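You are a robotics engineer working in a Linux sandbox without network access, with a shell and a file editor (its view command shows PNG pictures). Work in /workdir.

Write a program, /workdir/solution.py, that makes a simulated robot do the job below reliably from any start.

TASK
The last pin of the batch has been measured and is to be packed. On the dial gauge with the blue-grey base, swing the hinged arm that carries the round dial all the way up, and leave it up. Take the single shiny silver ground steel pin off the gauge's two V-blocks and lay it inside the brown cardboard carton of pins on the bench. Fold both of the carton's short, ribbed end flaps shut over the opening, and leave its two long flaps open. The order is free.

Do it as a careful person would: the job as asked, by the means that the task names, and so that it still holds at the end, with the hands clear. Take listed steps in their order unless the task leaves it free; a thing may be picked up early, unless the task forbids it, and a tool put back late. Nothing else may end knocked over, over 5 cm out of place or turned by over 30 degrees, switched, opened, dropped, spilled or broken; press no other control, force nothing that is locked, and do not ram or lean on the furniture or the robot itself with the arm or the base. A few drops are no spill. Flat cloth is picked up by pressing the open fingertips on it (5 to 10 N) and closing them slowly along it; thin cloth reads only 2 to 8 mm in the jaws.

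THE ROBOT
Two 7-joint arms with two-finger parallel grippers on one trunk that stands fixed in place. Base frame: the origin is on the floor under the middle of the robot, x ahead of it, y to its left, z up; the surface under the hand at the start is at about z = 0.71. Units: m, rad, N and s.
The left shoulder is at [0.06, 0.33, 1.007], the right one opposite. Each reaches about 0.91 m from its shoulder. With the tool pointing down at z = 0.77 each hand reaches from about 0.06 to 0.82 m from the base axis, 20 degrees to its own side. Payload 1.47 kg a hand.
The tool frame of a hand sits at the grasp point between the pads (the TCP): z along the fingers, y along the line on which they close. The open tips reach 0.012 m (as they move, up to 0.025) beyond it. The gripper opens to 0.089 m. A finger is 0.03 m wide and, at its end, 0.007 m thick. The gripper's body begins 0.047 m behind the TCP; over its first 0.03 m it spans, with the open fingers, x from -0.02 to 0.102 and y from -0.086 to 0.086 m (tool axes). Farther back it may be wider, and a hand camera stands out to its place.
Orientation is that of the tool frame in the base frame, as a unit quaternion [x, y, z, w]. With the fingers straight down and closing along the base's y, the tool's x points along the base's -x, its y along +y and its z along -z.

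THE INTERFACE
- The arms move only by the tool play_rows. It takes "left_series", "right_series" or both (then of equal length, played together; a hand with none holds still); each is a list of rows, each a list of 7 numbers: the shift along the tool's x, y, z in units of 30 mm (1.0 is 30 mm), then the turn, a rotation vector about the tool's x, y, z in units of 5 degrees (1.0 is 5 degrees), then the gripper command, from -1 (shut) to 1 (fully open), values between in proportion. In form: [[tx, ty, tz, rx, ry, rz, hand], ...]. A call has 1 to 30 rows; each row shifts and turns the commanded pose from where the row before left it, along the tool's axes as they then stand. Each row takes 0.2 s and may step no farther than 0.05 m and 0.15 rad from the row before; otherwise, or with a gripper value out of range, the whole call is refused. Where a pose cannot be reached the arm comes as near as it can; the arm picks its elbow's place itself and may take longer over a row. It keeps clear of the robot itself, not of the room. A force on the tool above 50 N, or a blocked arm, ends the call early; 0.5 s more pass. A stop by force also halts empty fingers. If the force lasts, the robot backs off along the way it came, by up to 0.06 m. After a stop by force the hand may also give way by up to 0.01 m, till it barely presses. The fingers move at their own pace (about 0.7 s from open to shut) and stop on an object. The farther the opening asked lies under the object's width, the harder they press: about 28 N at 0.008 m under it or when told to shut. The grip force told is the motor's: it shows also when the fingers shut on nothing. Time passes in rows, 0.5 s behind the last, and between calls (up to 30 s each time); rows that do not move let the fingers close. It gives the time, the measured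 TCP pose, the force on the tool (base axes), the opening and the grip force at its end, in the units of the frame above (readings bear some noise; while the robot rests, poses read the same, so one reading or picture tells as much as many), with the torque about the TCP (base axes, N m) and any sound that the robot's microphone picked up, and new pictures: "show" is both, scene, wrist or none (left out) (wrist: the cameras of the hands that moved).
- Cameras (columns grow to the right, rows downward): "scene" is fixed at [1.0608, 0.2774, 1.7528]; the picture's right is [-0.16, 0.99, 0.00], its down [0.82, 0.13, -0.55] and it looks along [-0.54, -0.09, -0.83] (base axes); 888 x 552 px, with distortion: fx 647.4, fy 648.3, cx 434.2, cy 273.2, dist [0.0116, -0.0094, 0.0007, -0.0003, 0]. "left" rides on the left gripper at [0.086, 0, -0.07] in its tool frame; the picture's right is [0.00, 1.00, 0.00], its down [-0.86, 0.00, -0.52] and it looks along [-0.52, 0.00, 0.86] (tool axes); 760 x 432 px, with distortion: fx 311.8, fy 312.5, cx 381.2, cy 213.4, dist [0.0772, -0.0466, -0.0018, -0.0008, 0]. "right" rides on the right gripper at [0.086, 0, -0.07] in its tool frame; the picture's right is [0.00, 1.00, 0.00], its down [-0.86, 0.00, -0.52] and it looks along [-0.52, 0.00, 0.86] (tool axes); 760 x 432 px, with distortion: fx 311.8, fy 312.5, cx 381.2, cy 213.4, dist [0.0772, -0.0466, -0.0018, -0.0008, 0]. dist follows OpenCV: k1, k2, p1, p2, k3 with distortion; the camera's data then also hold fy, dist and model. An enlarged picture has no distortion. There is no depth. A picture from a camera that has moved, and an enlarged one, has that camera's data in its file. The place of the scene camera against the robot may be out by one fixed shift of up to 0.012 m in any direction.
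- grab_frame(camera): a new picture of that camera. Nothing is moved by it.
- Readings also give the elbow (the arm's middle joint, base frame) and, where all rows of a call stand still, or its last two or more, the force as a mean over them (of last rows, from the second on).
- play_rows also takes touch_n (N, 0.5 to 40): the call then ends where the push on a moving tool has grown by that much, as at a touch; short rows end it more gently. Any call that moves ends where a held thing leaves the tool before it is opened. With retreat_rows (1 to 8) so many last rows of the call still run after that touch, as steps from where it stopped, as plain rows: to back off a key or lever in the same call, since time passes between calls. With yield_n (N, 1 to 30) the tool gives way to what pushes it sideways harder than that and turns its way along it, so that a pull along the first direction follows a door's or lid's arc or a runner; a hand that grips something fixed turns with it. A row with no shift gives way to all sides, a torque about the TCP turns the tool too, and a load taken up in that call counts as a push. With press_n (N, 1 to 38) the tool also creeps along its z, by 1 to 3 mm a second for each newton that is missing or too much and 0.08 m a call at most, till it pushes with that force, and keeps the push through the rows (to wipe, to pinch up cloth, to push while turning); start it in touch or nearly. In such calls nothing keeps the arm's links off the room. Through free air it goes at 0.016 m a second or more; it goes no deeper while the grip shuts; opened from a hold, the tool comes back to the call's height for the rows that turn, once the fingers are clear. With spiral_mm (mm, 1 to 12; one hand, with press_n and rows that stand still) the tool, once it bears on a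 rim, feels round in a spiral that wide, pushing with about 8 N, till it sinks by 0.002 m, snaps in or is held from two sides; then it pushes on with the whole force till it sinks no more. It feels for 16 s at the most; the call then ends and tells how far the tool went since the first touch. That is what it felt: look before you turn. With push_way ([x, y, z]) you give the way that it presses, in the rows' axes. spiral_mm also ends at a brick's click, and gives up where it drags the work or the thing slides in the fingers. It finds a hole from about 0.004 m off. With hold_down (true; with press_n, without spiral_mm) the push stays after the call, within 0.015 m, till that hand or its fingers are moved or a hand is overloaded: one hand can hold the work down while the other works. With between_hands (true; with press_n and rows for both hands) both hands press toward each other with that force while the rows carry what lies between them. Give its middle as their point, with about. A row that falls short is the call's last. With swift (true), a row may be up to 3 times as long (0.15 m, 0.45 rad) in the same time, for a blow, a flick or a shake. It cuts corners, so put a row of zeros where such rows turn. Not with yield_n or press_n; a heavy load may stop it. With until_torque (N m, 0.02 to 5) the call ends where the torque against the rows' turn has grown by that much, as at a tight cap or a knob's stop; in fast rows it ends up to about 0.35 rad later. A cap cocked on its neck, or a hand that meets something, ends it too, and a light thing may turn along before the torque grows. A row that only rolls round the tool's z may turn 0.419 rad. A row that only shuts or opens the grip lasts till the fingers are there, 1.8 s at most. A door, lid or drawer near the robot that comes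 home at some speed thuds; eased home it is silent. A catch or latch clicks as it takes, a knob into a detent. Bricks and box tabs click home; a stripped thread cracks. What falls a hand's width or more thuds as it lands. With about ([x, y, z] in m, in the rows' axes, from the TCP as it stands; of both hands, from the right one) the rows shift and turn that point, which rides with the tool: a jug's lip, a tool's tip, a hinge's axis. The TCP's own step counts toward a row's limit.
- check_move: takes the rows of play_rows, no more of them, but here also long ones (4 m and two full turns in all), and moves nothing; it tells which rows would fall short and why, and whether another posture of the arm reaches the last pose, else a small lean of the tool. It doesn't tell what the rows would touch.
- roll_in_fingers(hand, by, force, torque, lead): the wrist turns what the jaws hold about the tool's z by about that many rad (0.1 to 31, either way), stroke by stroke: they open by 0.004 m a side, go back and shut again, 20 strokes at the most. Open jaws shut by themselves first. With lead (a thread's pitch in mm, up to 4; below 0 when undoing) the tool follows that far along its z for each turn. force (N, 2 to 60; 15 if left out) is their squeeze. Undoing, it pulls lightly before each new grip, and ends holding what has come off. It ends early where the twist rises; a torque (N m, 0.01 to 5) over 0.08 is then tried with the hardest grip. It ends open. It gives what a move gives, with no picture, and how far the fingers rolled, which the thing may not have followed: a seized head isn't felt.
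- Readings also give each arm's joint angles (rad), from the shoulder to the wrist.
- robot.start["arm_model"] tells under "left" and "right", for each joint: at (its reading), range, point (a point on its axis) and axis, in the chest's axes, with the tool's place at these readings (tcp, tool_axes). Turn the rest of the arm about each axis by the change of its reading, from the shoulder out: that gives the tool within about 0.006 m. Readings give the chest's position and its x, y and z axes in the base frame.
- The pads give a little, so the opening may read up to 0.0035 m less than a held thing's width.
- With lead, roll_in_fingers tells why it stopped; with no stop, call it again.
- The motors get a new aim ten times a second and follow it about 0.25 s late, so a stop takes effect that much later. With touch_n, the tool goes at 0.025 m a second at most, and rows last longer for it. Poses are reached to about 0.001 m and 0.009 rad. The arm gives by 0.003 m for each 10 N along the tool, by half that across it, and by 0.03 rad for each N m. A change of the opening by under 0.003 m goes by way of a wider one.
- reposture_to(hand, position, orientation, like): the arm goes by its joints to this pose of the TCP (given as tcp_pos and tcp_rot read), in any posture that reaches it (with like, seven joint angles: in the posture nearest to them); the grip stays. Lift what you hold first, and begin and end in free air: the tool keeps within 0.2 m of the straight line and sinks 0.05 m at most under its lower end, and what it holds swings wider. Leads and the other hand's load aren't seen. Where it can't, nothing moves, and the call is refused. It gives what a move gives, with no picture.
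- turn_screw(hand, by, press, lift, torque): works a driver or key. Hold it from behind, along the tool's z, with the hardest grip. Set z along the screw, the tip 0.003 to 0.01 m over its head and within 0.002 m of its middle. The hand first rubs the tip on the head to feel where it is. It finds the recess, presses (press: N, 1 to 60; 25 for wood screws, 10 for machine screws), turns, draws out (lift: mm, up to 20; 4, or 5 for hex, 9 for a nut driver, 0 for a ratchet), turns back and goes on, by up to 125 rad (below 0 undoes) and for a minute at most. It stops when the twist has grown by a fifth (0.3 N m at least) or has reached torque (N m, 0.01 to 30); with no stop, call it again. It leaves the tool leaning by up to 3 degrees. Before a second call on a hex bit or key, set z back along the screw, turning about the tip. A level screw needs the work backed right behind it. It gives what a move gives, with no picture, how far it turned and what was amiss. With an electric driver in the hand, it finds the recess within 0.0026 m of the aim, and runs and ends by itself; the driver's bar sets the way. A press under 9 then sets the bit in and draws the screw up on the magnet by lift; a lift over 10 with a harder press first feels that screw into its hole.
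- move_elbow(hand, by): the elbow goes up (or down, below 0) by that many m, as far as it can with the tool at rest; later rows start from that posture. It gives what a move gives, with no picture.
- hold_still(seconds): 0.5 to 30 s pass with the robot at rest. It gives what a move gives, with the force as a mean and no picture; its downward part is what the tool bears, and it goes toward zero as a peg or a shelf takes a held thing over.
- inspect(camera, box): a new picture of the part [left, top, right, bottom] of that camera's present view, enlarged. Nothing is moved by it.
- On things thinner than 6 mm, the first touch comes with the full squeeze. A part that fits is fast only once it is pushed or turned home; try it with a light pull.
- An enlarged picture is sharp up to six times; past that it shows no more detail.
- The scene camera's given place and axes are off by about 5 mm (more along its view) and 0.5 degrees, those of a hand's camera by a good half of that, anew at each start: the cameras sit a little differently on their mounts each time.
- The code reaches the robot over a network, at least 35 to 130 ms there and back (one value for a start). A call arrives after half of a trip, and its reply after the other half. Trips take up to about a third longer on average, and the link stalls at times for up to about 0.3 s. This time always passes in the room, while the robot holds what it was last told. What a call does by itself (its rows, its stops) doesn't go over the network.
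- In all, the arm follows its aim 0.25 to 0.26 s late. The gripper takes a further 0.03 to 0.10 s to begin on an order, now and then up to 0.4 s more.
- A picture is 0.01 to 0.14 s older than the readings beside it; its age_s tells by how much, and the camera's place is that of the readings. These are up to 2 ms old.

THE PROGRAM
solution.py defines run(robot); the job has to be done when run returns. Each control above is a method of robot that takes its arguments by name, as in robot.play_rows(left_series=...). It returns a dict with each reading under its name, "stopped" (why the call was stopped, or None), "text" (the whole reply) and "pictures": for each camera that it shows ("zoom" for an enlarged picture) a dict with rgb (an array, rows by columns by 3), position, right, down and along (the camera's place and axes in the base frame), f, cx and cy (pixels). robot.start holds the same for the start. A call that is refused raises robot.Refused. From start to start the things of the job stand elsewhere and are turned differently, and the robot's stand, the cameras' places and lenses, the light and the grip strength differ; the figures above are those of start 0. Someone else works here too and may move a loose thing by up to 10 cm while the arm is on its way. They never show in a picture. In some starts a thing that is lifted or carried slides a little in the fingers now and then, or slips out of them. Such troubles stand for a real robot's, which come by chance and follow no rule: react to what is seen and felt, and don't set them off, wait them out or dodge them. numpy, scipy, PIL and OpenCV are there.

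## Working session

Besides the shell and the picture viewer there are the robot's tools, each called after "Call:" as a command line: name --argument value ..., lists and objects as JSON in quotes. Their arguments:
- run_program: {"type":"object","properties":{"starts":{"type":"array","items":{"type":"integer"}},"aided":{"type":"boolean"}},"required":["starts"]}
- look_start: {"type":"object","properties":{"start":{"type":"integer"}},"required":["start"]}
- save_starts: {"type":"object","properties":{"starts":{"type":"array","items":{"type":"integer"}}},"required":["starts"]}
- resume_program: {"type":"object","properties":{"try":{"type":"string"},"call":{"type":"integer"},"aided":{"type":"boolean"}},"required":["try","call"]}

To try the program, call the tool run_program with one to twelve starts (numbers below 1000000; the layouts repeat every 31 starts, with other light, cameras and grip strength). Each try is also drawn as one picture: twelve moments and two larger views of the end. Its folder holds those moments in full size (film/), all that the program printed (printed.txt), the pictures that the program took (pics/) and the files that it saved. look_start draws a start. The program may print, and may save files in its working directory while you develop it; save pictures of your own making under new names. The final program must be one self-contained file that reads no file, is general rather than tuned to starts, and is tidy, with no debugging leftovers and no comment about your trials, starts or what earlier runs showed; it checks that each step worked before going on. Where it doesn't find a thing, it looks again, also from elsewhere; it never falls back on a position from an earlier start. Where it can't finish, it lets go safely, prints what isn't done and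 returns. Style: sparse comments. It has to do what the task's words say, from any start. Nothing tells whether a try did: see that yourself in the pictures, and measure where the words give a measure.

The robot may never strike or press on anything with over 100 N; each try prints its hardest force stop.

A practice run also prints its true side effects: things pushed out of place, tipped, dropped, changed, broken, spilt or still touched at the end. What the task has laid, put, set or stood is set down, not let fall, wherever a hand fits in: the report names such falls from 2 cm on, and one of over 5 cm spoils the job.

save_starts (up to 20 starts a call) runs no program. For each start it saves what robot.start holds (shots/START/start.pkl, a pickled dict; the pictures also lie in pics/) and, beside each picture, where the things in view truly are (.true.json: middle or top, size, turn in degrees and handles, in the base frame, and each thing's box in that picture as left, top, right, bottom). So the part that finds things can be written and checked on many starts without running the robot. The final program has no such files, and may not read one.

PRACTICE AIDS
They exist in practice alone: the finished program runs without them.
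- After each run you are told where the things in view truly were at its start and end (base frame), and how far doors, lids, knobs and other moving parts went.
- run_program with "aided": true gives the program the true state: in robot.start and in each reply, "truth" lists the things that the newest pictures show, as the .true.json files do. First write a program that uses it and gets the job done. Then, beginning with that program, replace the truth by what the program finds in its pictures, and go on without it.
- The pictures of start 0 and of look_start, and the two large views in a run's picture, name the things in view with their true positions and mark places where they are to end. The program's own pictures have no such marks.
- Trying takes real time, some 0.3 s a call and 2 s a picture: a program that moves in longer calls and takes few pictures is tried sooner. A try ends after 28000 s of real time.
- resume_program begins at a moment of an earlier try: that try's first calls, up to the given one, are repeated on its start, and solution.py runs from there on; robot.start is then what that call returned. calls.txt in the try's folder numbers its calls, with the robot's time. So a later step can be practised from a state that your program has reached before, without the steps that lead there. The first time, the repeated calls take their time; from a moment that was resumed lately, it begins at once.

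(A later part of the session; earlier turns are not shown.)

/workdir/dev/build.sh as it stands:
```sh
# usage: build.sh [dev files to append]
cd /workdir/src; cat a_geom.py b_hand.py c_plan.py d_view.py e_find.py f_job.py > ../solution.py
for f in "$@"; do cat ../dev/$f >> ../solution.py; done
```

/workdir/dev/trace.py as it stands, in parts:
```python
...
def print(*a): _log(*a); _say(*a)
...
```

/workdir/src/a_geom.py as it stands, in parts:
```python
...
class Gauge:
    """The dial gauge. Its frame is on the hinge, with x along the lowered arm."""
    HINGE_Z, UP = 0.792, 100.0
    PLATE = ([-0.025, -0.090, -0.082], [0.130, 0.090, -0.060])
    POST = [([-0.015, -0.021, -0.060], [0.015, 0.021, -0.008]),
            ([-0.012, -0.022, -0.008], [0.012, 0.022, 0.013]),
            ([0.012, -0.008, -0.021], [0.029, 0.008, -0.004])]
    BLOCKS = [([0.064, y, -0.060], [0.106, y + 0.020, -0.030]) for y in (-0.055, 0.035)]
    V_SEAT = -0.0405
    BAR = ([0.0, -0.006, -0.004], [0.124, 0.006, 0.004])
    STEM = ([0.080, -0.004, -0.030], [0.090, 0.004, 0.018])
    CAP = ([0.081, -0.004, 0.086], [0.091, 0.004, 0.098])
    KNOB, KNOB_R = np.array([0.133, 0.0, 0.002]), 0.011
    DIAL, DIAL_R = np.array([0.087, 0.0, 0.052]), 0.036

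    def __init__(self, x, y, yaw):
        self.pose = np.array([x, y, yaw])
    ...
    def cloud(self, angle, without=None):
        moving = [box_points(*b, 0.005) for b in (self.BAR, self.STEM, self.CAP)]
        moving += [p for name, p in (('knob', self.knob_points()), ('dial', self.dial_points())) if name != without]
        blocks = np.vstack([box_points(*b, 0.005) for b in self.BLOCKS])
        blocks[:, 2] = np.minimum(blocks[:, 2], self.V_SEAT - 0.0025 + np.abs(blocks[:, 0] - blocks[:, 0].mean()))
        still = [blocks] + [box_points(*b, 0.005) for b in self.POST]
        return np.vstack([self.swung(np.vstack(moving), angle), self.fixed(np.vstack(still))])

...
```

```bash
cd /workdir && sed -n 800,1160p solution.py
```

```text
                paint(mask, self.project(p + corners @ R.T), 0)
            if self.hand.held:
                paint(mask, self.project(pin_in_world(self.hand.held, (p, R)).cloud()), 0)
                mask = cv2.erode(mask, np.ones((9, 9)))
        return mask

    def project(self, points):
        c = (np.asarray(points, float) - self.position) @ self.R
        x, y = np.moveaxis(c[..., :2] / np.maximum(c[..., 2:], 1e-3), -1, 0)
        k1, k2, p1, p2, k3 = self.dist
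        r = np.minimum(x * x + y * y, 2.2)
        bent = x * k + 2 * p1 * x * y + p2 * (r + 2 * x * x), y * k + p1 * (r + 2 * y * y) + 2 * p2 * x * y
        return np.stack(bent, -1) * self.focal + self.middle

    def sample(self, image, points):
        return pixels(image, self.project(points))

    def sees(self, points):
        return self.sample(self.open.astype(np.float32), points) > 0.99


def pixels(image, uv):
    """The image at these places, zero outside it."""
    uv = np.clip(uv, -5, 5000).astype(np.float32)
    rows = uv.reshape(-1, uv.shape[-2], 2)
    return cv2.remap(image, rows, None, cv2.INTER_LINEAR).reshape(uv.shape[:-1])


def paint(image, uv, value):
    """Fills the convex hull of these places."""
    hull = cv2.convexHull(np.rint(np.clip(uv, -3000, 3000) * 16).astype(np.int32))
    cv2.fillConvexPoly(image, hull, value, shift=4)


def mode(values):
    """The middle of the densest third of the values."""
    v = np.sort(values, axis=None)
    n = len(v) // 3
    return v[np.argmin(v[n:] - v[:len(v) - n]) + n // 2]


def ramp(values, a, b):
    return np.clip((values - a) / (b - a), 0, 1)


# ---------------------------------------------------------------- fitting models to pictures

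Edges = namedtuple('Edges', 'weights normals found tried')
Fit = namedtuple('Fit', 'values camera_fix share')
CAMERA_SPREAD = np.repeat([0.003, 0.005], 3)


def covered(view, solids, grow=0):
    image = np.zeros(view.size[::-1], np.float32)
    for solid in solids:
        paint(image, view.project(solid), 1)
    return cv2.dilate(image, np.ones((2 * grow + 1,) * 2))


def outline(view, solids, spacing):
    """Places along the outlines of convex solids as weights of their corners, and each one's outward normal."""
    corners, first, weights, ahead = np.vstack(solids), 0, [], []
    unit_weights = np.eye(len(corners))
    for solid in solids:
        hull = first + cv2.convexHull(view.project(solid).astype(np.float32), returnPoints=False).ravel()
        first += len(solid)
        for a, b in zip(hull, np.roll(hull, -1)):
            count = int(np.linalg.norm(corners[b] - corners[a]) / spacing)
            for t in (np.arange(count) + 1) / (count + 1):
                weights.append((1 - t) * unit_weights[a] + t * unit_weights[b])
                ahead.append(0.01 * (corners[b] - corners[a]))
    weights = np.array(weights)
    tangents = view.project(weights @ corners + ahead) - view.project(weights @ corners) + 1e-9
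    return weights, unit(tangents[:, ::-1] * [1, -1])


def match_edges(view, signal, solids, hiding, reach, spacing):
    """Looks across the outline of the solids for the place where the signal steps down."""
    weights, normals = outline(view, solids, spacing)
    uv = view.project(weights @ np.vstack(solids))
    steps = np.arange(-reach - 3, reach + 3.1, 0.5)
    lines = uv[:, None] + steps[:, None] * normals[:, None]
    free = pixels(view.open * (1 - covered(view, hiding, 1)), lines) > 0.99
    usable = free[:, np.abs(steps) < 4].all(1) & (pixels(covered(view, solids), uv + 4 * normals) < 0.01)
    profile = pixels(signal, lines)
    kernel = np.float32([[1, 1, 1, 1, 1, 0, -1, -1, -1, -1, -1]]) / 5
    drop = cv2.filter2D(profile, -1, kernel) * cv2.erode(free.astype(np.uint8), np.ones((1, 11)))
    best = 6 + np.argmax((drop * (1 - 0.3 * np.abs(steps) / reach))[:, 6:-6], axis=1)
    rows = np.arange(len(best))
    window = best[:, None] + np.arange(-4, 5)
    fall = np.maximum(-np.gradient(profile, axis=1)[rows[:, None], window], 0) ** 2 + 1e-12
    found = uv + normals * ((fall * steps[window]).sum(1) / fall.sum(1))[:, None]
    good = usable & (drop[rows, best] > 0.35)
    return Edges(weights[good], normals[good], found[good], usable.sum())


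def fit_edges(views, signal_of, model, values, spread, reaches, spacing):
    """Adjusts the values until the model's outline lies on the edges in the views.

    The model gives its solids and those that hide them. A hand camera that is not calibrated yet is fitted too.
    """
    count, hands = len(values), {view.hand for view in views}
    hand = next(iter(hands))
    mount = len(hands) == 1 and hand is not None and hand.camera_fix is None
    prior = np.r_[values, np.zeros(6 * mount)]
    spread = np.r_[spread, CAMERA_SPREAD][:len(prior)]

    def misses(x):
        now = prior + x * spread
        corners = np.vstack(model(now[:count])[0])
        for view in views * mount:
            view.correct(now[count:])
        return np.concatenate([((view.project(e.weights @ corners) - e.found) * e.normals).sum(1)
                               for view, e in zip(views, edges)])

    def costs(x):
        miss = misses(x)
        return np.r_[np.sign(miss) * np.sqrt(np.log1p((miss / max(reach / 4, 0.8)) ** 2)), x]

    x = np.zeros(len(prior))
    for view in views * mount:
        view.correct(x[count:])
    for reach in reaches:
        solids, hiding = model((prior + x * spread)[:count])
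        edges = [match_edges(view, signal_of(view), solids, hiding, reach, spacing) for view in views]
        x = least_squares(costs, x, x_scale='jac', max_nfev=12).x
    confirmed = (np.abs(misses(x)) < 0.6 * reaches[-1]).sum()
    now = prior + x * spread
    return Fit(now[:count], now[count:] if mount else None, confirmed / max(sum(e.tried for e in edges), 60))


def level_grid(lo, hi, z, step):
    x, y = np.meshgrid(np.arange(lo[0], hi[0], step), np.arange(lo[1], hi[1], step))
    return np.stack([x, y, np.full_like(x, z)], -1)


def search(grid, layers, yaws, count, apart):
    """The best (score, x, y, yaw) for a pattern on a level grid.

    Each layer is a map over the grid and the rectangles (weight, x0, x1, y0, y1) that are summed on it.
    """
    step = grid[0, 1, 0] - grid[0, 0, 0]
    radius = max(np.hypot(max(-x0, x1), max(-y0, y1)) for _, boxes in layers for _, x0, x1, y0, y1 in boxes)
    size = 2 + int(radius / step)
    offsets = level_grid([-size * step] * 2, [(size + 0.5) * step] * 2, 0, step)
    scores = np.zeros((len(yaws), *grid.shape[:2]), np.float32)
    for score, yaw in zip(scores, yaws):
        u, v, _ = np.moveaxis(offsets @ turn(Z, yaw), -1, 0)
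        for image, boxes in layers:
            kernel = sum(w * ramp(np.minimum(u - x0, x1 - u), -step / 2, step / 2)
                         * ramp(np.minimum(v - y0, y1 - v), -step / 2, step / 2) for w, x0, x1, y0, y1 in boxes)
            score += cv2.filter2D(np.float32(image), -1, np.float32(kernel * step ** 2), borderType=cv2.BORDER_CONSTANT)
    top, found = scores.max(0), []
    for _ in range(count):
        i, j = np.unravel_index(np.argmax(top), top.shape)
        found.append((top[i, j], *grid[i, j, :2], yaws[np.argmax(scores[:, i, j])]))
        top[np.linalg.norm(grid - grid[i, j], axis=-1) < apart] = -np.inf
    return found


def evidence(views, signal_of, grid):
    """The signal summed over the views, and how many of them see each place."""
    seen = [view.sees(grid) for view in views]
    return sum(view.sample(signal_of(view), grid) * s for view, s in zip(views, seen)), sum(seen)


def around(half_x, half_y, weight):
    return weight, -half_x, half_x, -half_y, half_y


def footprint(box, margin, weight):
    lo, hi = box
    return weight, lo[0] - margin, hi[0] + margin, lo[1] - margin, hi[1] + margin


# ---------------------------------------------------------------- finding the things

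WORK_AREA = [0.20, -0.95], [1.00, 0.95]


def gauge_guesses(views, lo, hi, step, yaw_step):
    """Likely gauges, best first: a painted plate of the right size with two bare blocks on it."""
    plate, blocks = (level_grid(lo, hi, Gauge.HINGE_Z + top[2] - 0.003, step)
                     for _, top in (Gauge.PLATE, Gauge.BLOCKS[0]))
    painted, seen = evidence(views, lambda view: view.paintwork, plate)
    layers = [(painted, [footprint(Gauge.PLATE, 0, 72), footprint(Gauge.PLATE, 0.03, -36)]),
              (seen, [footprint(Gauge.PLATE, 0, -7)]),
              (evidence(views, lambda view: view.paintwork, blocks)[0],
               [footprint(box, margin, weight) for box in Gauge.BLOCKS for margin, weight in ((0, -180), (0.006, 90))])]
    places = search(plate, layers, np.arange(-180, 180, yaw_step), 3, 0.15)
    return [Gauge(*pose) for score, *pose in places if score > 0.2]


def gauge_likeness(views, gauge, angle):
    """How well the painted and the bare parts of this gauge match the views, from -1 to 1."""
    total = area = 0
    for view in views:
        plate = covered(view, [gauge.plate_solid()])
        bare = covered(view, gauge.block_solids() + gauge.arm_solids(angle))
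        total += (plate * view.open * (1 - 2 * bare) * (2 * view.paintwork - 1)).sum()
        area += (plate * view.open).sum()
    return total / max(area, 1)


def arm_is_up(views, gauge):
    return gauge_likeness(views, gauge, gauge.UP) > gauge_likeness(views, gauge, 0)


def fit_gauge(views, guess, hiding):
    """The best fit to the plate's outline. It starts from several places, as a pin along an edge looks like one."""
    angle = guess.UP * arm_is_up(views, guess)
    shifts = [(0, 0, 0), (0.012, 0, 0), (-0.012, 0, 0), (0, 0.012, 0), (0, -0.012, 0)]
    fit = max((fit_edges(views, lambda view: view.paintwork,
                         lambda pose: ([Gauge(*pose).plate_solid()], Gauge(*pose).fittings(angle) + hiding),
                         guess.pose + guess.R @ shift, [0.02, 0.02, 5], (8, 4, 2.5), 0.004) for shift in shifts),
              key=lambda f: f.share)
    for view in views if fit.camera_fix is not None else []:
        view.correct(fit.camera_fix)
    return fit


def pin_maps(view, gauge, hiding):
    """How much each pixel looks like the pin's brown ends, like its bright middle, and like anything bare."""
    free = view.open * (1 - covered(view, hiding, 1))
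    plate = covered(view, [gauge.plate_solid()])
    bench = np.float32((1 - cv2.dilate(plate, np.ones((5, 5)))) * (np.abs(view.blue) < 0.1) + 1e-3)
    tint = view.blue - cv2.blur(np.float32(bench * np.clip(view.blue, -0.1, 0.1)), (61, 61)) / cv2.blur(bench, (61, 61))
    brown = ramp(tint, -0.035, -0.10) * ramp(tint, -0.50, -0.36) * ramp(np.abs(view.green), 0.10, 0.06)
    bare = np.maximum(brown, cv2.erode(plate, np.ones((3, 3))) * ramp(view.blue, 0.15, 0.05))
    bright = ramp(view.light - cv2.blur(view.light, (31, 31)), 0.05, 0.25) * (1 - brown)
    ends, middle = (brown + bare) / 2, np.maximum(bare - brown / 2, bright)
    return [np.float32(free * m) for m in (ends - 0.35, middle - 0.35, bare)]


def fit_pin(views, pin, hiding, freedom=0.001):
    """The pin fitted to its outline, and the share that was confirmed. With freedom 1 its height and tilt are too."""
    def pin_at(v):
        return Pin(np.array(v[:3]), heading(v[3]) * np.cos(v[4]) + Z * np.sin(v[4]))
    values = [*pin.centre, np.degrees(np.arctan2(pin.axis[1], pin.axis[0])), np.arcsin(pin.axis[2])]
    fit = fit_edges(views, lambda view: -view.blue / 0.2, lambda v: ([pin_at(v).solid()], hiding),
                    values, [0.005, 0.005, 0.01 * freedom, 3, 0.15 * freedom], (5, 3, 2.5), 0.002)
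    return pin_at(fit.values), fit.share


def find_pin(views, gauge, hiding, near, extent, heights):
    """The pin near a place, its axis at one of these heights; or None."""
    maps, options = [pin_maps(view, gauge, hiding) for view in views], []
    weight, half = 1 / (0.65 * 0.008 * PIN_LEN * len(views)), PIN_LEN / 2
    patterns = ([around(half, 0.004, weight), around(0.023, 0.004, -weight)], [around(0.023, 0.004, weight)],
                [around(half + 0.012, 0.014, -0.4 * weight), around(half + 0.002, 0.008, 0.4 * weight)])
    for z in heights:
        grid = level_grid(near[:2] - extent - half, near[:2] + extent + half, z, 0.002)
        layers = [(sum(view.sample(m[k], grid) for view, m in zip(views, maps)), p) for k, p in enumerate(patterns)]
        options.append((*search(grid, layers, np.arange(0, 180, 2.0), 1, 0)[0], z))
    score, x, y, yaw, z = max(options)
    (pin, share), (leaning, leaning_share) = (fit_pin(views, Pin(np.array([x, y, z]), heading(yaw)), hiding, freedom)
                                              for freedom in (0.001, 1))
    if leaning_share > share + 0.08:
        pin, share = leaning, leaning_share
    return pin if score > 0.2 and score + share > 1 else None


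def fit_carton(views, carton, reaches=(16, 8, 4), slack=3):
    """The carton fitted to its outline, and the share of the outline that was confirmed."""
    fit = fit_edges(views, lambda view: view.card, lambda v: (Carton(*v[:3], v[3:]).solids(), []),
                    np.r_[carton.pose, carton.angles], [0.03, 0.03, 10] + [slack] * 4, reaches, 0.008)
    return Carton(*fit.values[:3], fit.values[3:]), fit.share


def carton_has_moved(view, known):
    """The long edges still fit after a shift along them, so places farther along are tried too."""
    carton, share = fit_carton([view], known)
    if share < 0.45 or carton.offset(known) > 0.016:
        return True
    starts = (Carton(*known.pose + along * known.R[:, 0], known.angles) for along in (-0.08, -0.04, 0.04, 0.08))
    fits = (fit_carton([view], start, (24, 12, 6, 4)) for start in starts)
    return share < 0.85 and any(s > share + 0.1 and c.offset(known) > 0.016 for c, s in fits)


def find_carton(views, angles):
    """The best fit for a carton with its flaps at about these angles anywhere on the bench."""
    grid = level_grid(*WORK_AREA, 0.83, 0.01)
    card, seen = evidence(views, lambda view: view.card, grid)
    back, front = (0.145 + 0.1 * np.clip(-np.cos(np.radians(a)), 0, 1) for a in angles[:2])
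    body = [(12, -back, front, -0.08, 0.08), around(0.146, 0.115, 12), around(0.146, 0.08, -12)]
    clear = [(-8, -back - 0.06, front + 0.06, -0.17, 0.17), (8, -back, front, -0.08, 0.08),
             around(0.146, 0.17, 8), around(0.146, 0.08, -8)]
    places = search(grid, [(card - 0.4 * seen, body), (card - 0.2 * seen, clear)], np.arange(0, 360, 6.0), 2, 0.1)
    return max((fit_carton(views, Carton(x, y, yaw + flip, angles), (24, 12, 6, 4), 1)
                for _, x, y, yaw in places for flip in (0, 180)), key=lambda f: f[1])


def flap_angle(views, carton, i):
    """The angle at which a short flap best accounts for card outside the carton or over the striped pins in it."""
    angles = np.arange(0, 190, 3.0)
    scores = np.zeros(len(angles))
    body, *flaps = carton.solids()
    del flaps[i]
    for view in views:
        free = view.open * (1 - covered(view, flaps, 2))
        outside = 1 - covered(view, [body], 2)
        pins = covered(view, [carton.level(carton.FILL_Z)]) * covered(view, [carton.level(carton.RIM_Z)])
        high, low = (cv2.morphologyEx(view.light, op, np.ones((13, 13))) for op in (cv2.MORPH_CLOSE, cv2.MORPH_OPEN))
        smooth = ramp(high - low, 0.45, 0.25)
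        gain = free * (outside * (view.card - 0.4) + pins * (smooth - 0.5))
        scores += [(gain * covered(view, [carton.flap_corners(i, a)])).sum() for a in angles]
    return angles[np.argmax(scores)]


def read_carton(views, known):
    """The carton at or near its known place, with its short flaps measured; and the share that was confirmed."""
    carton, share = fit_carton(views, known)
    if share < 0.8:
        turned = fit_carton(views, Carton(*known.pose + [0, 0, 180], known.angles), (24, 12, 6, 4))
        carton, share = max((carton, share), turned, find_carton(views, known.angles), key=lambda f: f[1])
    if len(views) > 1:
        fit_carton(views, carton, (4,))
        angles = [flap_angle(views, carton, i) for i in Carton.SHORT_FLAPS]
        if np.abs(angles - carton.angles[:2]).max() > 10:
            other, other_share = fit_carton(views, Carton(*carton.pose, np.r_[angles, carton.angles[2:]]))
            if other_share > share - 0.05:
                return other, other_share
    return carton, share


def pin_lies_in(views, carton):
    """Whether a pin lies lengthwise across the stripes that the others make."""
    grid = level_grid(0.012 - carton.HALF, carton.HALF - 0.012, carton.FILL_Z + PIN_R, 0.002)
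    scores = []
    for view in views:
        darkest = cv2.erode(view.sample(view.light, carton.world(grid)), np.ones((1, 8)))
        unbroken = ramp(darkest - np.percentile(darkest, 35), 0.3, 0.8)
        pattern = [around(0.07, 0.003, 1190), around(0.07, 0.016, -600), around(0.07, 0.009, 600)]
        scores.append(search(grid, [(unbroken, pattern)], np.arange(-40, 41, 2.0), 1, 0)[0][0])
    return max(scores) > 0.65


def bench_spots(views, gauge, carton):
    """Places for the pin on the bench beside the gauge, as (how cluttered, centre, axis)."""
    spots, side = [], np.sign(gauge.local(carton.centre)[1])
    patch = level_grid([-0.095, -0.04], [0.095, 0.04], -PIN_R, 0.005) @ gauge.R.T

    def clutter(view):
        return np.maximum(ramp(np.abs(view.light), 0.2, 0.45), ramp(np.abs(view.blue), 0.04, 0.1))
    maps = {view: clutter(view) for view in views}
    for x, y in itertools.product(np.arange(-0.05, 0.1, 0.025), np.arange(0.15, 0.40, 0.025)):
        centre = flat(gauge.fixed([x, side * y, 0])) + (BENCH_Z + PIN_R) * Z
        total, seen = evidence(views, maps.get, centre + patch)
        spots.append((np.mean((total + 0.2) / (seen + 0.2)), centre, gauge.R[:, 0]))
    return spots


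# ---------------------------------------------------------------- the job

SHUT = 13


class Job:
    def __init__(self, robot):
        self.robot, readings = robot, dict(robot.start)
```

```bash
cd /workdir && sed -n 1160,1540p solution.py
```

```text
        self.robot, readings = robot, dict(robot.start)
        self.hands = [Hand(robot, side, readings) for side in ('left', 'right')]
        hands = {hand.side: hand for hand in self.hands}
        self.overview = [View(picture, hands.get(name)) for name, picture in robot.start['pictures'].items()]
        self.gauge = self.carton = self.pin = self.doubted_pin = self.pin_left_at = None
        self.arm_angle, self.packed = 0.0, False
        self.failed_lays, self.tried_folds, self.cramped_flap = 0, [], None

    # ---- looking

    def use(self, hand):
        for other in self.hands:
            if other is not hand:
                other.park()
        hand.rise()
        return hand

    def carrier(self):
        return next((hand for hand in self.hands if hand.held), None)

    def looker(self, target):
        """The hand to look at a place with, its fingers out of the way."""
        hand = self.use(self.carrier() or min(self.hands, key=lambda h: np.linalg.norm(h.kin.shoulder - target)))
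        if not hand.held and hand.grip < 1:
            hand.set_opening(hand.FULL)
        return hand

    def views_from(self, hand, poses):
        views = []
        for pose in poses:
            hand.travel([pose])
            views.append(hand.look())
        return views

    def close_views(self, target):
        hand = self.looker(target)
        return self.views_from(hand, [viewpoint(hand, target, TRAVEL_Z, roll, 5) for roll in (-85, 0, 85)])

    def scene_view(self):
        return View(self.robot.grab_frame(camera='scene')['pictures']['scene'])

    def survey(self):
        views = []
        for y in (0.6, 0.25, -0.1, -0.5):
            target = np.array([0.58, y, BENCH_Z])
            hand = self.looker(target)
            views += self.views_from(hand, [viewpoint(hand, target, 1.15, 0, 14)])
        hand.park()
        return views + [self.scene_view()]

    def carton_views(self):
        """Views from above, with the carton's length across the picture."""
        middle, (along, across, _) = self.carton.centre + 0.8 * Z, self.carton.R.T
        hand = self.looker(middle)
        out = hand.kin.outward(middle)
        roll = np.degrees(np.arctan(np.cross(out, across)[2] / (out @ across + 1e-9)))
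        shifts = (0,) if hand.held else (-0.08, 0.08)
        poses = [viewpoint(hand, middle, 1.12, roll, 12, shift * along) for shift in shifts]
        return self.views_from(hand, sorted(poses, key=lambda pose: np.linalg.norm(pose[0] - hand.aim[0])))

    def look_at_carton(self):
        """Measures the carton and its flaps, following it where it has been moved."""
        for attempt in range(4):
            views = self.carton_views()
            carton, share = read_carton(views, self.carton)
            if share > 0.6 and np.linalg.norm(carton.centre - self.carton.centre) < 0.06 \
                    and abs(carton.R[:, 0] @ self.carton.R[:, 0]) > 0.9:
                self.carton = carton
                return views
            if share > 0.5:
                self.carton = carton
            elif attempt < 3:
                self.carton = find_carton(self.survey(), self.carton.angles)[0]
        raise Trouble('the carton was not found')

    def check_carton(self, hand):
        if carton_has_moved(hand.look(), self.carton):
            raise Trouble('the carton is not where it was')

    def look_at_gauge(self, guess):
        """Measures the gauge, its arm and a pin near it, and calibrates the camera. Tells whether it was there."""
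        near = guess.middle()
        views = self.close_views(near)
        for gauge in gauge_guesses(views, near[:2] - 0.22, near[:2] + 0.22, 0.003, 3.0)[:1]:
            pin, loose = None, not self.packed and not self.carrier()
            for _ in range(1 + loose):
                fit = fit_gauge(views, gauge, [pin.solid()] if pin else [])
                gauge = Gauge(*fit.values)
                angle = gauge.UP * arm_is_up(views, gauge)
                pin = self.spot_pin(views, gauge, angle, gauge.middle(), 0.16) if loose else None
            if fit.share > 0.7:
                self.gauge, self.arm_angle, self.pin = gauge, angle, pin
                if fit.camera_fix is not None:
                    views[0].hand.camera_fix = fit.camera_fix
                return True
        return False

    def spot_pin(self, views, gauge, angle, near, extent):
        heights = [BENCH_Z + PIN_R] + gauge.pin_heights(angle)
        return find_pin(views, gauge, gauge.fittings(angle) + self.carton.solids(), near, extent, heights)

    def look_for_pin(self, place, extent):
        self.pin = self.spot_pin(self.close_views(place), self.gauge, self.arm_angle, place, extent)

    def check_pin(self, hand, pin):
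        """A pin that the close views have twice put at the same place is trusted."""
        seen, share = fit_pin([hand.look()], pin, self.gauge.fittings(self.arm_angle))
        moved = share < 0.5 or pin.offset(seen) > (0.009 if hand.camera_fix is None else 0.004)
        if moved and pin.offset(self.doubted_pin) > 0.003:
            self.doubted_pin = pin
            raise Trouble('the pin is not where it was')

    def search_pin(self):
        """Looks where the pin was last, then in the carton, then all over the bench."""
        last = self.gauge.middle() if self.pin_left_at is None else self.pin_left_at
        places = sorted(level_grid([0.55, -0.5], [0.8, 0.8], 0.73, 0.24).reshape(-1, 3),
                        key=lambda place: np.linalg.norm(flat(place - last)))
        for n, place in enumerate([flat(last) + 0.73 * Z] + places):
            self.look_for_pin(place, 0.18)
            if self.pin and np.linalg.norm(flat(self.pin.centre - place)) > 0.08:
                self.look_for_pin(self.pin.centre, 0.03)
            if self.pin:
                return
            if n == 0 and pin_lies_in(self.look_at_carton(), self.carton):
                self.packed = True
                return
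        if not self.carton.is_under(last):
            raise Trouble('the pin was not found')
        print('The pin left the fingers over the carton and is nowhere on the bench: it lies among the others.')
        self.packed = True

    def get_bearings(self):
        views, self.overview = self.overview or self.survey(), None
        self.carton = find_carton(views, Carton.OPEN)[0]
        self.look_at_carton()
        if not any(map(self.look_at_gauge, gauge_guesses(views, *WORK_AREA, 0.008, 10.0))):
            raise Trouble('the gauge was not found')

    # ---- the gauge's arm

    def pin_goes_first(self):
        """Whether the pin lies on the arm, or is clearly easier to grip while the arm is down."""
        if self.pin is None or self.arm_angle:
            return False
        if self.pin.centre[2] > self.gauge.HINGE_Z:
            return True
        down, up = (self.grasp_with_arm_at(angle) for angle in (0.0, self.gauge.UP))
        return down is not None and (up is None or down.score > up.score + 0.004)

    def raise_arm(self):
        if not self.arm_angle:
            others = np.vstack([self.carton.cloud()] + ([self.pin.cloud()] if self.pin else []))
            self.swing(plan_swing(self.hands, self.gauge, others))
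        if not self.look_at_gauge(self.gauge) or not self.arm_angle:
            raise Trouble('the gauge arm is not seen to be up')

    def swing(self, plan):
        """The arm falls back if it is let go early, so it is led all the way to its stop."""
        hand, top = self.use(plan.hand), self.gauge.UP
        arc = [plan.arc(angle) for angle in np.arange(0, top - 3, 4.0)]
        hand.set_opening(plan.opening)
        hand.travel(plan.approach + arc[::6])
        hand.move(plan.approach[1:-2])
        hand.move(plan.approach[-2:], step=0.006, touch_n=8)
        hand.set_opening(plan.squeeze)
        if hand.width() > plan.squeeze + 0.002:
            if hand.follow(arc[1:]):
                hand.retrace(arc)
            else:
                hand.follow([plan.arc(angle) for angle in np.arange(top - 3, top + 3.1)], touch_n=6)
        hand.set_opening(plan.opening)
        hand.shift(-0.05 * hand.aim[1][:, 2], step=0.012)

    # ---- the pin

    def grasp_with_arm_at(self, angle):
        cloud = [self.gauge.cloud(angle), self.carton.cloud()]
        if self.pin.centre[2] < self.gauge.pin_heights(angle)[0] - 0.004:
            cloud.append(self.gauge.plate_cloud())
        return plan_grasp(self.hands, self.pin, np.vstack(cloud), self.gauge, self.carton)

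    def pack_pin(self):
        """Takes the pin up and lays it in the carton, by way of the bench where the other hand is needed."""
        for _ in range(3):
            if not self.carrier():
                if self.pin is None:
                    self.search_pin()
                if self.packed:
                    return
                self.pick()
            hand = self.carrier()
            if self.failed_lays < 2 and plan_packing(hand, hand.held, self.carton):
                self.look_at_carton()
                way = plan_packing(hand, hand.held, self.carton)
                if way:
                    return self.lay_in_carton(hand, way)
            self.set_down(hand)
        raise Trouble('no hand gets the pin into the carton')

    def pick(self):
        grasp, pin = self.grasp_with_arm_at(self.arm_angle), self.pin
        self.pin_left_at, self.pin = pin.centre, None
        if grasp is None:
            raise Trouble('there is no room to grip the pin')
        hand, (p, R) = self.use(grasp.hand), grasp.approach[-1]
        hand.set_opening(grasp.opening)
        hand.travel(grasp.approach + grasp.strokes[:1] + grasp.escape)
        hand.move(grasp.approach[1:-3], touch_n=8)
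        self.check_pin(hand, pin)
        hand.move(grasp.approach[-3:-1], step=0.005, touch_n=5)
        self.close_on(hand, (p, R))
        for stroke in grasp.strokes:
            stopped = hand.follow([stroke], step=0.005, touch_n=8)
            hand.set_opening(grasp.opening)
            if stopped:
                raise Trouble('the pin caught on something')
            self.close_on(hand, (p, R))
        hand.held = grasp.held
        if hand.follow(grasp.escape[:2], step=0.005, angle=0.04, touch_n=10) \
                or hand.follow(grasp.escape[2:], step=0.015):
            if hand.grips_pin():
                hand.retrace([(p, R)] + grasp.escape)
                self.let_go(hand)
            raise Trouble('the pin did not come up')

    def close_on(self, hand, pose):
        grip = hand.grip
        if hand.follow([pose], step=0.005, touch_n=5) and not hand.is_at(pose, 0.003):
            raise Trouble('the fingers met something on the way to the pin')
        hand.set_opening(0)
        if not hand.grips_pin():
            hand.set_opening((grip + 1) / 2 * hand.FULL)
            raise Trouble('the fingers did not close on the pin')

    def let_go(self, hand):
        self.pin_left_at, hand.held = pin_in_world(hand.held, hand.pose()).centre, None
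        hand.set_opening(0.020)
        hand.shift(0.03 * Z, step=0.008)

    def lower(self, hand, way):
        """Lowers the pin till it bears at about the planned height, then lets go and withdraws."""
        p, R = way[-2]
        early = hand.follow(way[1:-2] + [(p + 0.02 * Z, R)], step=0.005, touch_n=4)
        bears = not early and hand.follow(way[-1:], step=0.003, touch_n=3)
        if not hand.grips_pin():
            raise Trouble('the pin left the fingers')
        if not bears:
            hand.retrace(way)
            raise Trouble('the pin did not come to rest where it should')
        self.let_go(hand)
        hand.move(way[-3::-1])

    def lay_in_carton(self, hand, way):
        hand.travel(way)
        self.check_carton(hand)
        self.failed_lays += 1
        self.lower(hand, way)
        self.packed = pin_lies_in(self.look_at_carton(), self.carton)
        if not self.packed:
            raise Trouble('the pin is not seen in the carton')

    def set_down(self, hand):
        beside = self.gauge.middle() + 0.2 * unit(flat(self.carton.centre - self.gauge.middle()))
        views = self.views_from(self.use(hand), [viewpoint(hand, beside, 1.05, 0, 20)]) + [self.scene_view()]
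        cloud = np.vstack([self.gauge.cloud(self.arm_angle), self.gauge.plate_cloud(), self.carton.cloud()])
        way = plan_setting_down(hand, self.hands, bench_spots(views, self.gauge, self.carton), cloud)
        hand.travel(way)
        self.lower(hand, way)
        self.failed_lays = 0

    # ---- the flaps

    def open_short_flaps(self):
        return [i for i in Carton.SHORT_FLAPS if self.carton.angles[i] > SHUT]

    def fold_flaps(self):
        others = np.vstack([self.gauge.cloud(self.arm_angle), trunk_cloud()])
        for i in self.open_short_flaps():
            if self.cramped_flap == i and self.carton.angles[i] > PRISED + 15:
                self.cramped_flap = None
                self.prise(i, plan_prising(self.hands, self.carton, i, others))
                self.look_at_carton()
            self.fold(i, plan_fold(self.hands, self.carton, i, others, self.tried_folds))
            self.look_at_carton()
        if self.open_short_flaps():
            raise Trouble('a short flap is still open')

    def stand_over(self, plan, opening):
        hand = self.use(plan.hand)
        hand.set_opening(opening)
        hand.travel(plan.approach + plan.sweep)
        self.check_carton(hand)
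        return hand

    def prise(self, i, plan):
        hand = self.stand_over(plan, Hand.FULL)
        (beside, R), (under, _) = plan.approach[-2:]
        hand.move(plan.approach[1:-2], step=0.005, touch_n=4)
        for rise in (0, 0.004 * Z, -0.004 * Z):
            if not hand.follow([(beside + rise, R), (under + rise, R)], step=0.002, touch_n=2.5):
                hand.move(plan.sweep, step=0.005, touch_n=6)
                self.carton.angles[i] = PRISED
                return
            hand.move([(flat(beside) + (hand.aim[0][2] + 0.003) * Z, R)], step=0.005)
        raise Trouble('there is no room for a finger under the flap')

    def fold(self, i, plan):
        hand = self.stand_over(plan, 0)
        self.tried_folds.append(plan.key)
        if hand.follow(plan.approach[1:-1], step=0.005, touch_n=4) \
                or hand.follow(plan.approach[-1:], step=0.002, touch_n=2.5):
            hand.retrace(plan.approach)
            self.cramped_flap = i
            raise Trouble('something is in the way under the flap')
        hand.move(plan.sweep, step=0.005, touch_n=6)
        if not hand.shift(-0.010 * Z, step=0.002, touch_n=3):
            hand.shift(-0.015 * Z, step=0.0005, touch_n=3)
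        self.carton.angles[i] = 0
        hand.shift(0.03 * Z, step=0.015)

    # ---- the whole

    def back_off(self):
        """Brings the hands up into free air and notes whether the pin has left the fingers."""
        for hand in self.hands:
            hand.rest()
            if hand.held and not hand.grips_pin():
                self.pin_left_at, hand.held = pin_in_world(hand.held, hand.pose()).centre, None
            if hand.aim[0][2] < TRAVEL_Z - 0.01 and not hand.held:
                hand.shift(-0.03 * hand.aim[1][:, 2], step=0.01)
            hand.rise()

    def attempt(self, step, tries, before_retry=None):
        for n in range(tries):
            try:
                if n:
                    self.back_off()
                    if before_retry:
                        before_retry()
                step()
                return True
            except (Trouble, self.robot.Refused) as trouble:
                print(f'Trouble: {trouble}.')
        return False

    def do(self):
        if not self.attempt(self.get_bearings, 3):
            return
        if self.pin_goes_first():
            self.attempt(self.pack_pin, 8)
            self.attempt(self.raise_arm, 3)
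        else:
            self.attempt(self.raise_arm, 3)
            self.attempt(self.pack_pin, 8)
        if self.packed:
            self.attempt(self.fold_flaps, 6, self.look_at_carton)
        if self.arm_angle and self.look_at_gauge(self.gauge) and not self.arm_angle:
            self.attempt(self.raise_arm, 2)

    def withdraw(self):
        self.back_off()
        if self.carrier():
            self.set_down(self.carrier())
        for hand in self.hands:
            hand.park()

    def left_undone(self):
        flaps_open = self.carton is None or self.open_short_flaps()
        return ['raising the gauge arm'] * (not self.arm_angle) + ['packing the pin'] * (not self.packed) \
            + ['folding the short flaps'] * bool(flaps_open)


def run(robot):
    job = Job(robot)
    job.attempt(job.do, 1)
    job.attempt(job.withdraw, 3)
    undone = job.left_undone()
    print(f'Not done: {", ".join(undone)}.' if undone else 'Done: arm up, pin packed, short flaps shut.')
```

```bash
cd /workdir && cat dev/st_cases.py && cat dev/st_rec.py && cat dev/summ.sh && ls
```

```text
CASES = {(0.585, 0.42, -90): ['vblocks'], (0.535, 0.37, 82): ['vblocks', 'carton_lay'], (0.735, 0.47, -100): ['carton_far'], (0.585, 0.47, -107): []}

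def _stage(robot):
    """Staged troubles, chosen by the layout's pin position (so that several cases run in one batch)."""
    T = {t['name']: t for t in robot.start['truth']}
    case = CASES[round(T['comparator arm']['pivot'][0], 3), round(T['comparator arm']['pivot'][1], 3), round(T['ground steel pin']['yaw'])]
    print('case', case)
    done = set()
    def once(name):
        if name in case and name not in done:
            done.add(name); _log('>>> staged', name); return True
    def nudge(job, dx, dy, dyaw):
        job.carton = Carton(*job.carton.pose + [dx, dy, dyaw], job.carton.angles)
    def drop(hand):
        for g in (0.0, -1.0):
            hand.readings.update(robot.play_rows(**{hand.side + '_series': [[0, 0, 0, 0, 0, 0, g]]}))
    pick, lay, fold, views = Job.pick, Job.lay_in_carton, Job.fold, Job.carton_views
    def pick2(self):
        if once('pin_moved'):
            self.pin = Pin(self.pin.centre + 0.02 * self.pin.axis + 0.012 * np.cross(Z, self.pin.axis), self.pin.axis)
        pick(self)
        hand = self.carrier()
        if once('drop_gauge'):
            hand.move([(flat(hand.aim[0]) + 0.88 * Z, hand.aim[1])], step=0.01, touch_n=4); drop(hand); raise Trouble('staged slip')
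        if once('drop_bench'):
            p = flat(0.6 * self.gauge.middle() + 0.4 * self.carton.centre) + 0.04 * X + Z
            hand.travel([hand.kin.eased((p, hand.aim[1]))]); drop(hand); raise Trouble('staged slip')
        if once('vblocks'):
            seat = Pin(self.gauge.fixed([0.085, 0, Gauge.V_SEAT + PIN_R]), self.gauge.R[:, 1])
            p, R = max((laying_pose(hand.held, Pin(seat.centre, sg * seat.axis)) for sg in (1, -1)), key=lambda q: q[1][:, 0] @ hand.aim[1][:, 0])
            way = from_above(hand, (p, R)) + [(p - 0.014 * Z, R)]
            hand.travel(way); self.lower(hand, way); _log('truth', [t for t in robot.grab_frame(camera=hand.side)['truth'] if t['name'].startswith('ground')]); raise Trouble('staged: pin put on the V-blocks')
        if once('carton_far'): nudge(self, 0.05, 0.085, 12)
    def lay2(self, hand, way):
        if once('drop_carton'):
            drop(hand); raise Trouble('staged slip')
        if once('carton_lay'):
            nudge(self, 0.0, 0.05, 0); way = plan_packing(hand, hand.held, self.carton)
        if once('slide'):
            for g in (-0.715, -1.0):
                hand.readings.update(robot.play_rows(**{hand.side + '_series': [[0, 0, 0, 0, 0, 0, g]]}))
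        lay(self, hand, way)
    def fold2(self, i, plan):
        if once('carton_fold'):
            nudge(self, -0.03, 0.02, 0)
            plan = plan_fold(self.hands, self.carton, i, np.vstack([self.gauge.cloud(self.arm_angle), trunk_cloud()]), [])
        fold(self, i, plan)
    Job.pick, Job.lay_in_carton, Job.fold = pick2, lay2, fold2
    _run(robot)
# short summary of run dirs
for r in "$@"; do echo "== $r: $(grep -c thud $r/out.txt) thuds; $(tail -1 $r/out.txt); shares $(grep -E 'read_carton|check_carton' $r/out.txt | sed -E 's/.*\), 0?([0-9.]{3}).*/\1/' | tr '\n' ' ')"; grep -E "Trouble|Traceback|Error|Not done|survey|search_pin|set_down|None$" $r/out.txt | grep -v 'find_pin -> None' ; done
dev
pics
runs
shots
solution.py
src
start0
tab.py
```

```bash
cd /workdir && cp -r src dev/src_016 && sed -i 's/V_SEAT = -0.0405/V_SEAT = -0.043/; s/self.V_SEAT - 0.0025 + np.abs/self.V_SEAT + np.abs/' src/a_geom.py && grep -n V_SEAT src/*.py && sh dev/build.sh trace.py st_rec.py st_cases.py 2>&1; cat dev/st_rec.py | head; ls dev; tail -5 solution.py; grep -n "^def run\|^_run\|_stage" solution.py
```

```text
src/a_geom.py:113:    V_SEAT = -0.043
src/a_geom.py:139:        tops = [self.PLATE[1][2], self.V_SEAT] + [self.BAR[1][2]] * int(angle == 0)
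src/a_geom.py:158:        blocks[:, 2] = np.minimum(blocks[:, 2], self.V_SEAT + np.abs(blocks[:, 0] - blocks[:, 0].mean()))

def _stage(robot):
    """Staged troubles, chosen by the layout's pin position (so that several cases run in one batch)."""
    T = {t['name']: t for t in robot.start['truth']}
    case = CASES[round(T['comparator arm']['pivot'][0], 3), round(T['comparator arm']['pivot'][1], 3), round(T['ground steel pin']['yaw'])]
    print('case', case)
    done = set()
    def once(name):
        if name in case and name not in done:
            done.add(name); _log('>>> staged', name); return True
base0.py
base1.py
build.sh
build_aided.sh
cam.py
data.py
dv.py
e1.py
e2.py
e3.py
job_aided.py
kin.py
lay.py
mont.py
rec.py
src_012
src_016
st_cases.py
st_rec.py
st_way.py
summ.sh
t.py
tc2.py
tcarton.py
tchk.py
tcoarse.py
tcrate.py
tfold.py
tfp.py
tg2.py
tgauge.py
tpin.py
tplan.py
tprise.py
trace.py
        fold(self, i, plan)
    Job.pick, Job.lay_in_carton, Job.fold = pick2, lay2, fold2
    _run(robot)

CASES = {(0.585, 0.42, -90): ['vblocks'], (0.535, 0.37, 82): ['vblocks', 'carton_lay'], (0.735, 0.47, -100): ['carton_far'], (0.585, 0.47, -107): []}
1532:def run(robot):
1592:_run = run
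1593:def run(robot):
1595:    try: globals().get('_stage', _run)(_Spy(robot))
1601:def _stage(robot):
```

Call:
run_program --starts '[1,22]' --aided true

```text
start 1: the program ran to its end; ended at 301 s after 127 calls; force stops 0; side effects: none; picture: runs/017_start1/film.png
truly, at the start (base frame, m): comparator arm middle [0.668, 0.42, 0.833], turned to -0.0 degrees (shut 0.0, open 100.0); ground steel pin middle [0.705, 0.42, 0.738], turned -90.0 degrees; pin carton top [0.495, -0.228, 0.714], turned 70.0 degrees; pin carton outer short flap middle [0.428, -0.412, 0.827], turned to 170.2 degrees (shut 0.0, open 140.0); pin carton inner short flap middle [0.563, -0.044, 0.819], turned to 178.2 degrees (shut 0.0, open 140.0); pin carton plain flap middle [0.408, -0.196, 0.866], turned to 99.0 degrees (shut 0.0, open 140.0); degreaser spray bottle trigger middle [0.45, 0.771, 0.89], turned to -0.0 degrees (shut 0.0, open 20.0); pin carton taped flap middle [0.605, -0.268, 0.852], turned to 136.2 degrees (shut 0.0, open 140.0); degreaser spray bottle middle [0.46, 0.8, 0.822], turned 70.0 degrees; oil tin middle [0.47, 0.67, 0.745], turned -90.0 degrees; pin carton middle [0.495, -0.228, 0.765], turned 70.0 degrees; unground steel pin middle [0.505, -0.218, 0.73], turned 164.0 degrees; unground steel pin middle [0.5, -0.23, 0.73], turned 164.0 degrees; unground steel pin middle [0.497, -0.242, 0.73], turned 164.0 degrees; unground steel pin middle [0.492, -0.253, 0.73], turned 164.0 degrees; unground steel pin middle [0.487, -0.265, 0.73], turned 164.0 degrees
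truly, at the end (base frame, m): comparator arm middle [0.53, 0.42, 0.867], turned to 100.0 degrees (shut 0.0, open 100.0); ground steel pin middle [0.502, -0.206, 0.741], turned 70.0 degrees; pin carton top [0.495, -0.228, 0.714], turned 70.0 degrees; pin carton outer short flap middle [0.463, -0.315, 0.818], turned to -0.0 degrees (shut 0.0, open 140.0); pin carton inner short flap middle [0.527, -0.141, 0.818], turned to -0.0 degrees (shut 0.0, open 140.0); degreaser spray bottle trigger middle [0.45, 0.771, 0.89], turned to -0.0 degrees (shut 0.0, open 20.0); comparator needle middle [0.524, 0.412, 0.878], turned to -135.0 degrees (shut -140.0, open 140.0); degreaser spray bottle middle [0.46, 0.8, 0.822], turned 70.0 degrees; comparator plunger middle [0.589, 0.42, 0.879], slid to -0.0 (shut 0.0, open 0.005); oil tin middle [0.47, 0.67, 0.745], turned -90.0 degrees
truly, parts that move: comparator arm turns from 0 (shut) to 100 (open) degrees: -0 at the start, -0 to 100 on the way, 100 at the end; pin carton outer short flap turns from 0 (shut) to 140 (open) degrees: 170.2 at the start, -0 to 170.3 on the way, -0 at the end; pin carton inner short flap turns from 0 (shut) to 140 (open) degrees: 178.2 at the start, -0 to 178.7 on the way, -0 at the end; pin carton plain flap turns from 0 (shut) to 140 (open) degrees: 99 at the start, 99 to 99.2 on the way, 99.2 at the end; degreaser spray bottle trigger turns from 0 (shut) to 20 (open) degrees: -0 at the start, -0 to -0 on the way, -0 at the end; pin carton taped flap turns from 0 (shut) to 140 (open) degrees: 136.2 at the start, 136.2 to 137 on the way, 137 at the end; driving dog screw turns from 0 (shut) to 450 (open) degrees: 0 at the start, 0 to 0 on the way, 0 at the end; comparator plunger slides from 0 (shut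) to 5 (open) mm: -0 at the start, -0 to -0 on the way, -0 at the end
case ['vblocks']
Trouble: staged: pin put on the V-blocks.
Done: arm up, pin packed, short flaps shut.

start 22: the program ran to its end; ended at 329 s after 141 calls; force stops 0; side effects: none; picture: runs/017_start22/film.png
truly, at the start (base frame, m): comparator arm middle [0.618, 0.37, 0.833], turned to -0.0 degrees (shut 0.0, open 100.0); ground steel pin middle [0.578, 0.34, 0.738], turned 82.0 degrees; pin carton top [0.472, -0.265, 0.714], turned -93.0 degrees; pin carton outer short flap middle [0.483, -0.07, 0.826], turned to 170.2 degrees (shut 0.0, open 140.0); pin carton inner short flap middle [0.461, -0.461, 0.819], turned to 178.2 degrees (shut 0.0, open 140.0); pin carton taped flap middle [0.355, -0.258, 0.852], turned to 136.2 degrees (shut 0.0, open 140.0); pin carton plain flap middle [0.564, -0.27, 0.866], turned to 99.0 degrees (shut 0.0, open 140.0); pin carton middle [0.472, -0.265, 0.765], turned -93.0 degrees; unground steel pin middle [0.466, -0.252, 0.73], turned 1.0 degrees; unground steel pin middle [0.468, -0.24, 0.73], turned 1.0 degrees; unground steel pin middle [0.467, -0.265, 0.73], turned 1.0 degrees; unground steel pin middle [0.469, -0.228, 0.73], turned 1.0 degrees; unground steel pin middle [0.466, -0.277, 0.73], turned 1.0 degrees; unground steel pin middle [0.472, -0.215, 0.73], turned 1.0 degrees; unground steel pin middle [0.469, -0.203, 0.73], turned 1.0 degrees; unground steel pin middle [0.47, -0.19, 0.73], turned 1.0 degrees
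truly, at the end (base frame, m): comparator arm middle [0.48, 0.37, 0.867], turned to 100.0 degrees (shut 0.0, open 100.0); ground steel pin middle [0.475, -0.225, 0.742], turned -93.0 degrees; pin carton outer short flap middle [0.477, -0.173, 0.818], turned to -0.0 degrees (shut 0.0, open 140.0); pin carton inner short flap middle [0.467, -0.357, 0.818], turned to -0.0 degrees (shut 0.0, open 140.0); degreaser spray bottle trigger middle [0.4, 0.721, 0.89], turned to -0.0 degrees (shut 0.0, open 20.0); degreaser spray bottle middle [0.41, 0.75, 0.822], turned 70.0 degrees; comparator needle middle [0.474, 0.362, 0.878], turned to -135.0 degrees (shut -140.0, open 140.0); oil tin middle [0.42, 0.62, 0.745], turned -90.0 degrees; comparator plunger middle [0.539, 0.37, 0.879], slid to -0.0 (shut 0.0, open 0.005); pin carton taped flap middle [0.354, -0.258, 0.852], turned to 136.9 degrees (shut 0.0, open 140.0)
truly, parts that move: comparator arm turns from 0 (shut) to 100 (open) degrees: -0 at the start, -0 to 100 on the way, 100 at the end; pin carton outer short flap turns from 0 (shut) to 140 (open) degrees: 170.2 at the start, -0 to 170.3 on the way, -0 at the end; pin carton inner short flap turns from 0 (shut) to 140 (open) degrees: 178.2 at the start, -0 to 178.6 on the way, -0 at the end; pin carton taped flap turns from 0 (shut) to 140 (open) degrees: 136.2 at the start, 136.2 to 136.9 on the way, 136.9 at the end; pin carton plain flap turns from 0 (shut) to 140 (open) degrees: 99 at the start, 99 to 99.2 on the way, 99.2 at the end; degreaser spray bottle trigger turns from 0 (shut) to 20 (open) degrees: -0 at the start, -0 to -0 on the way, -0 at the end; driving dog screw turns from 0 (shut) to 450 (open) degrees: 0 at the start, 0 to 0 on the way, 0 at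 the end; comparator needle turns from -140 (shut) to 140 (open) degrees: -135 at the start, -135 to -135 on the way, -135 at the end
case ['vblocks', 'carton_lay']
Trouble: staged: pin put on the V-blocks.
Trouble: the carton is not where it was.
Done: arm up, pin packed, short flaps shut.
```

```bash
cd /workdir && sh dev/build.sh && wc -l solution.py && python -c "import solution; print(solution.run)" && tail -8 solution.py && grep -nE "truth|_Spy|_stage|open\(|_log" solution.py; md5sum solution.py; ls runs | tail -5
```

```text
1537 solution.py
<function run at 0x7ffa6b649940>


def run(robot):
    job = Job(robot)
    job.attempt(job.do, 1)
    job.attempt(job.withdraw, 3)
    undone = job.left_undone()
    print(f'Not done: {", ".join(undone)}.' if undone else 'Done: arm up, pin packed, short flaps shut.')
86429db984da4ddef270741e98fa1f54  solution.py
016_start134
016_start145
016_start22
017_start1
017_start22
```

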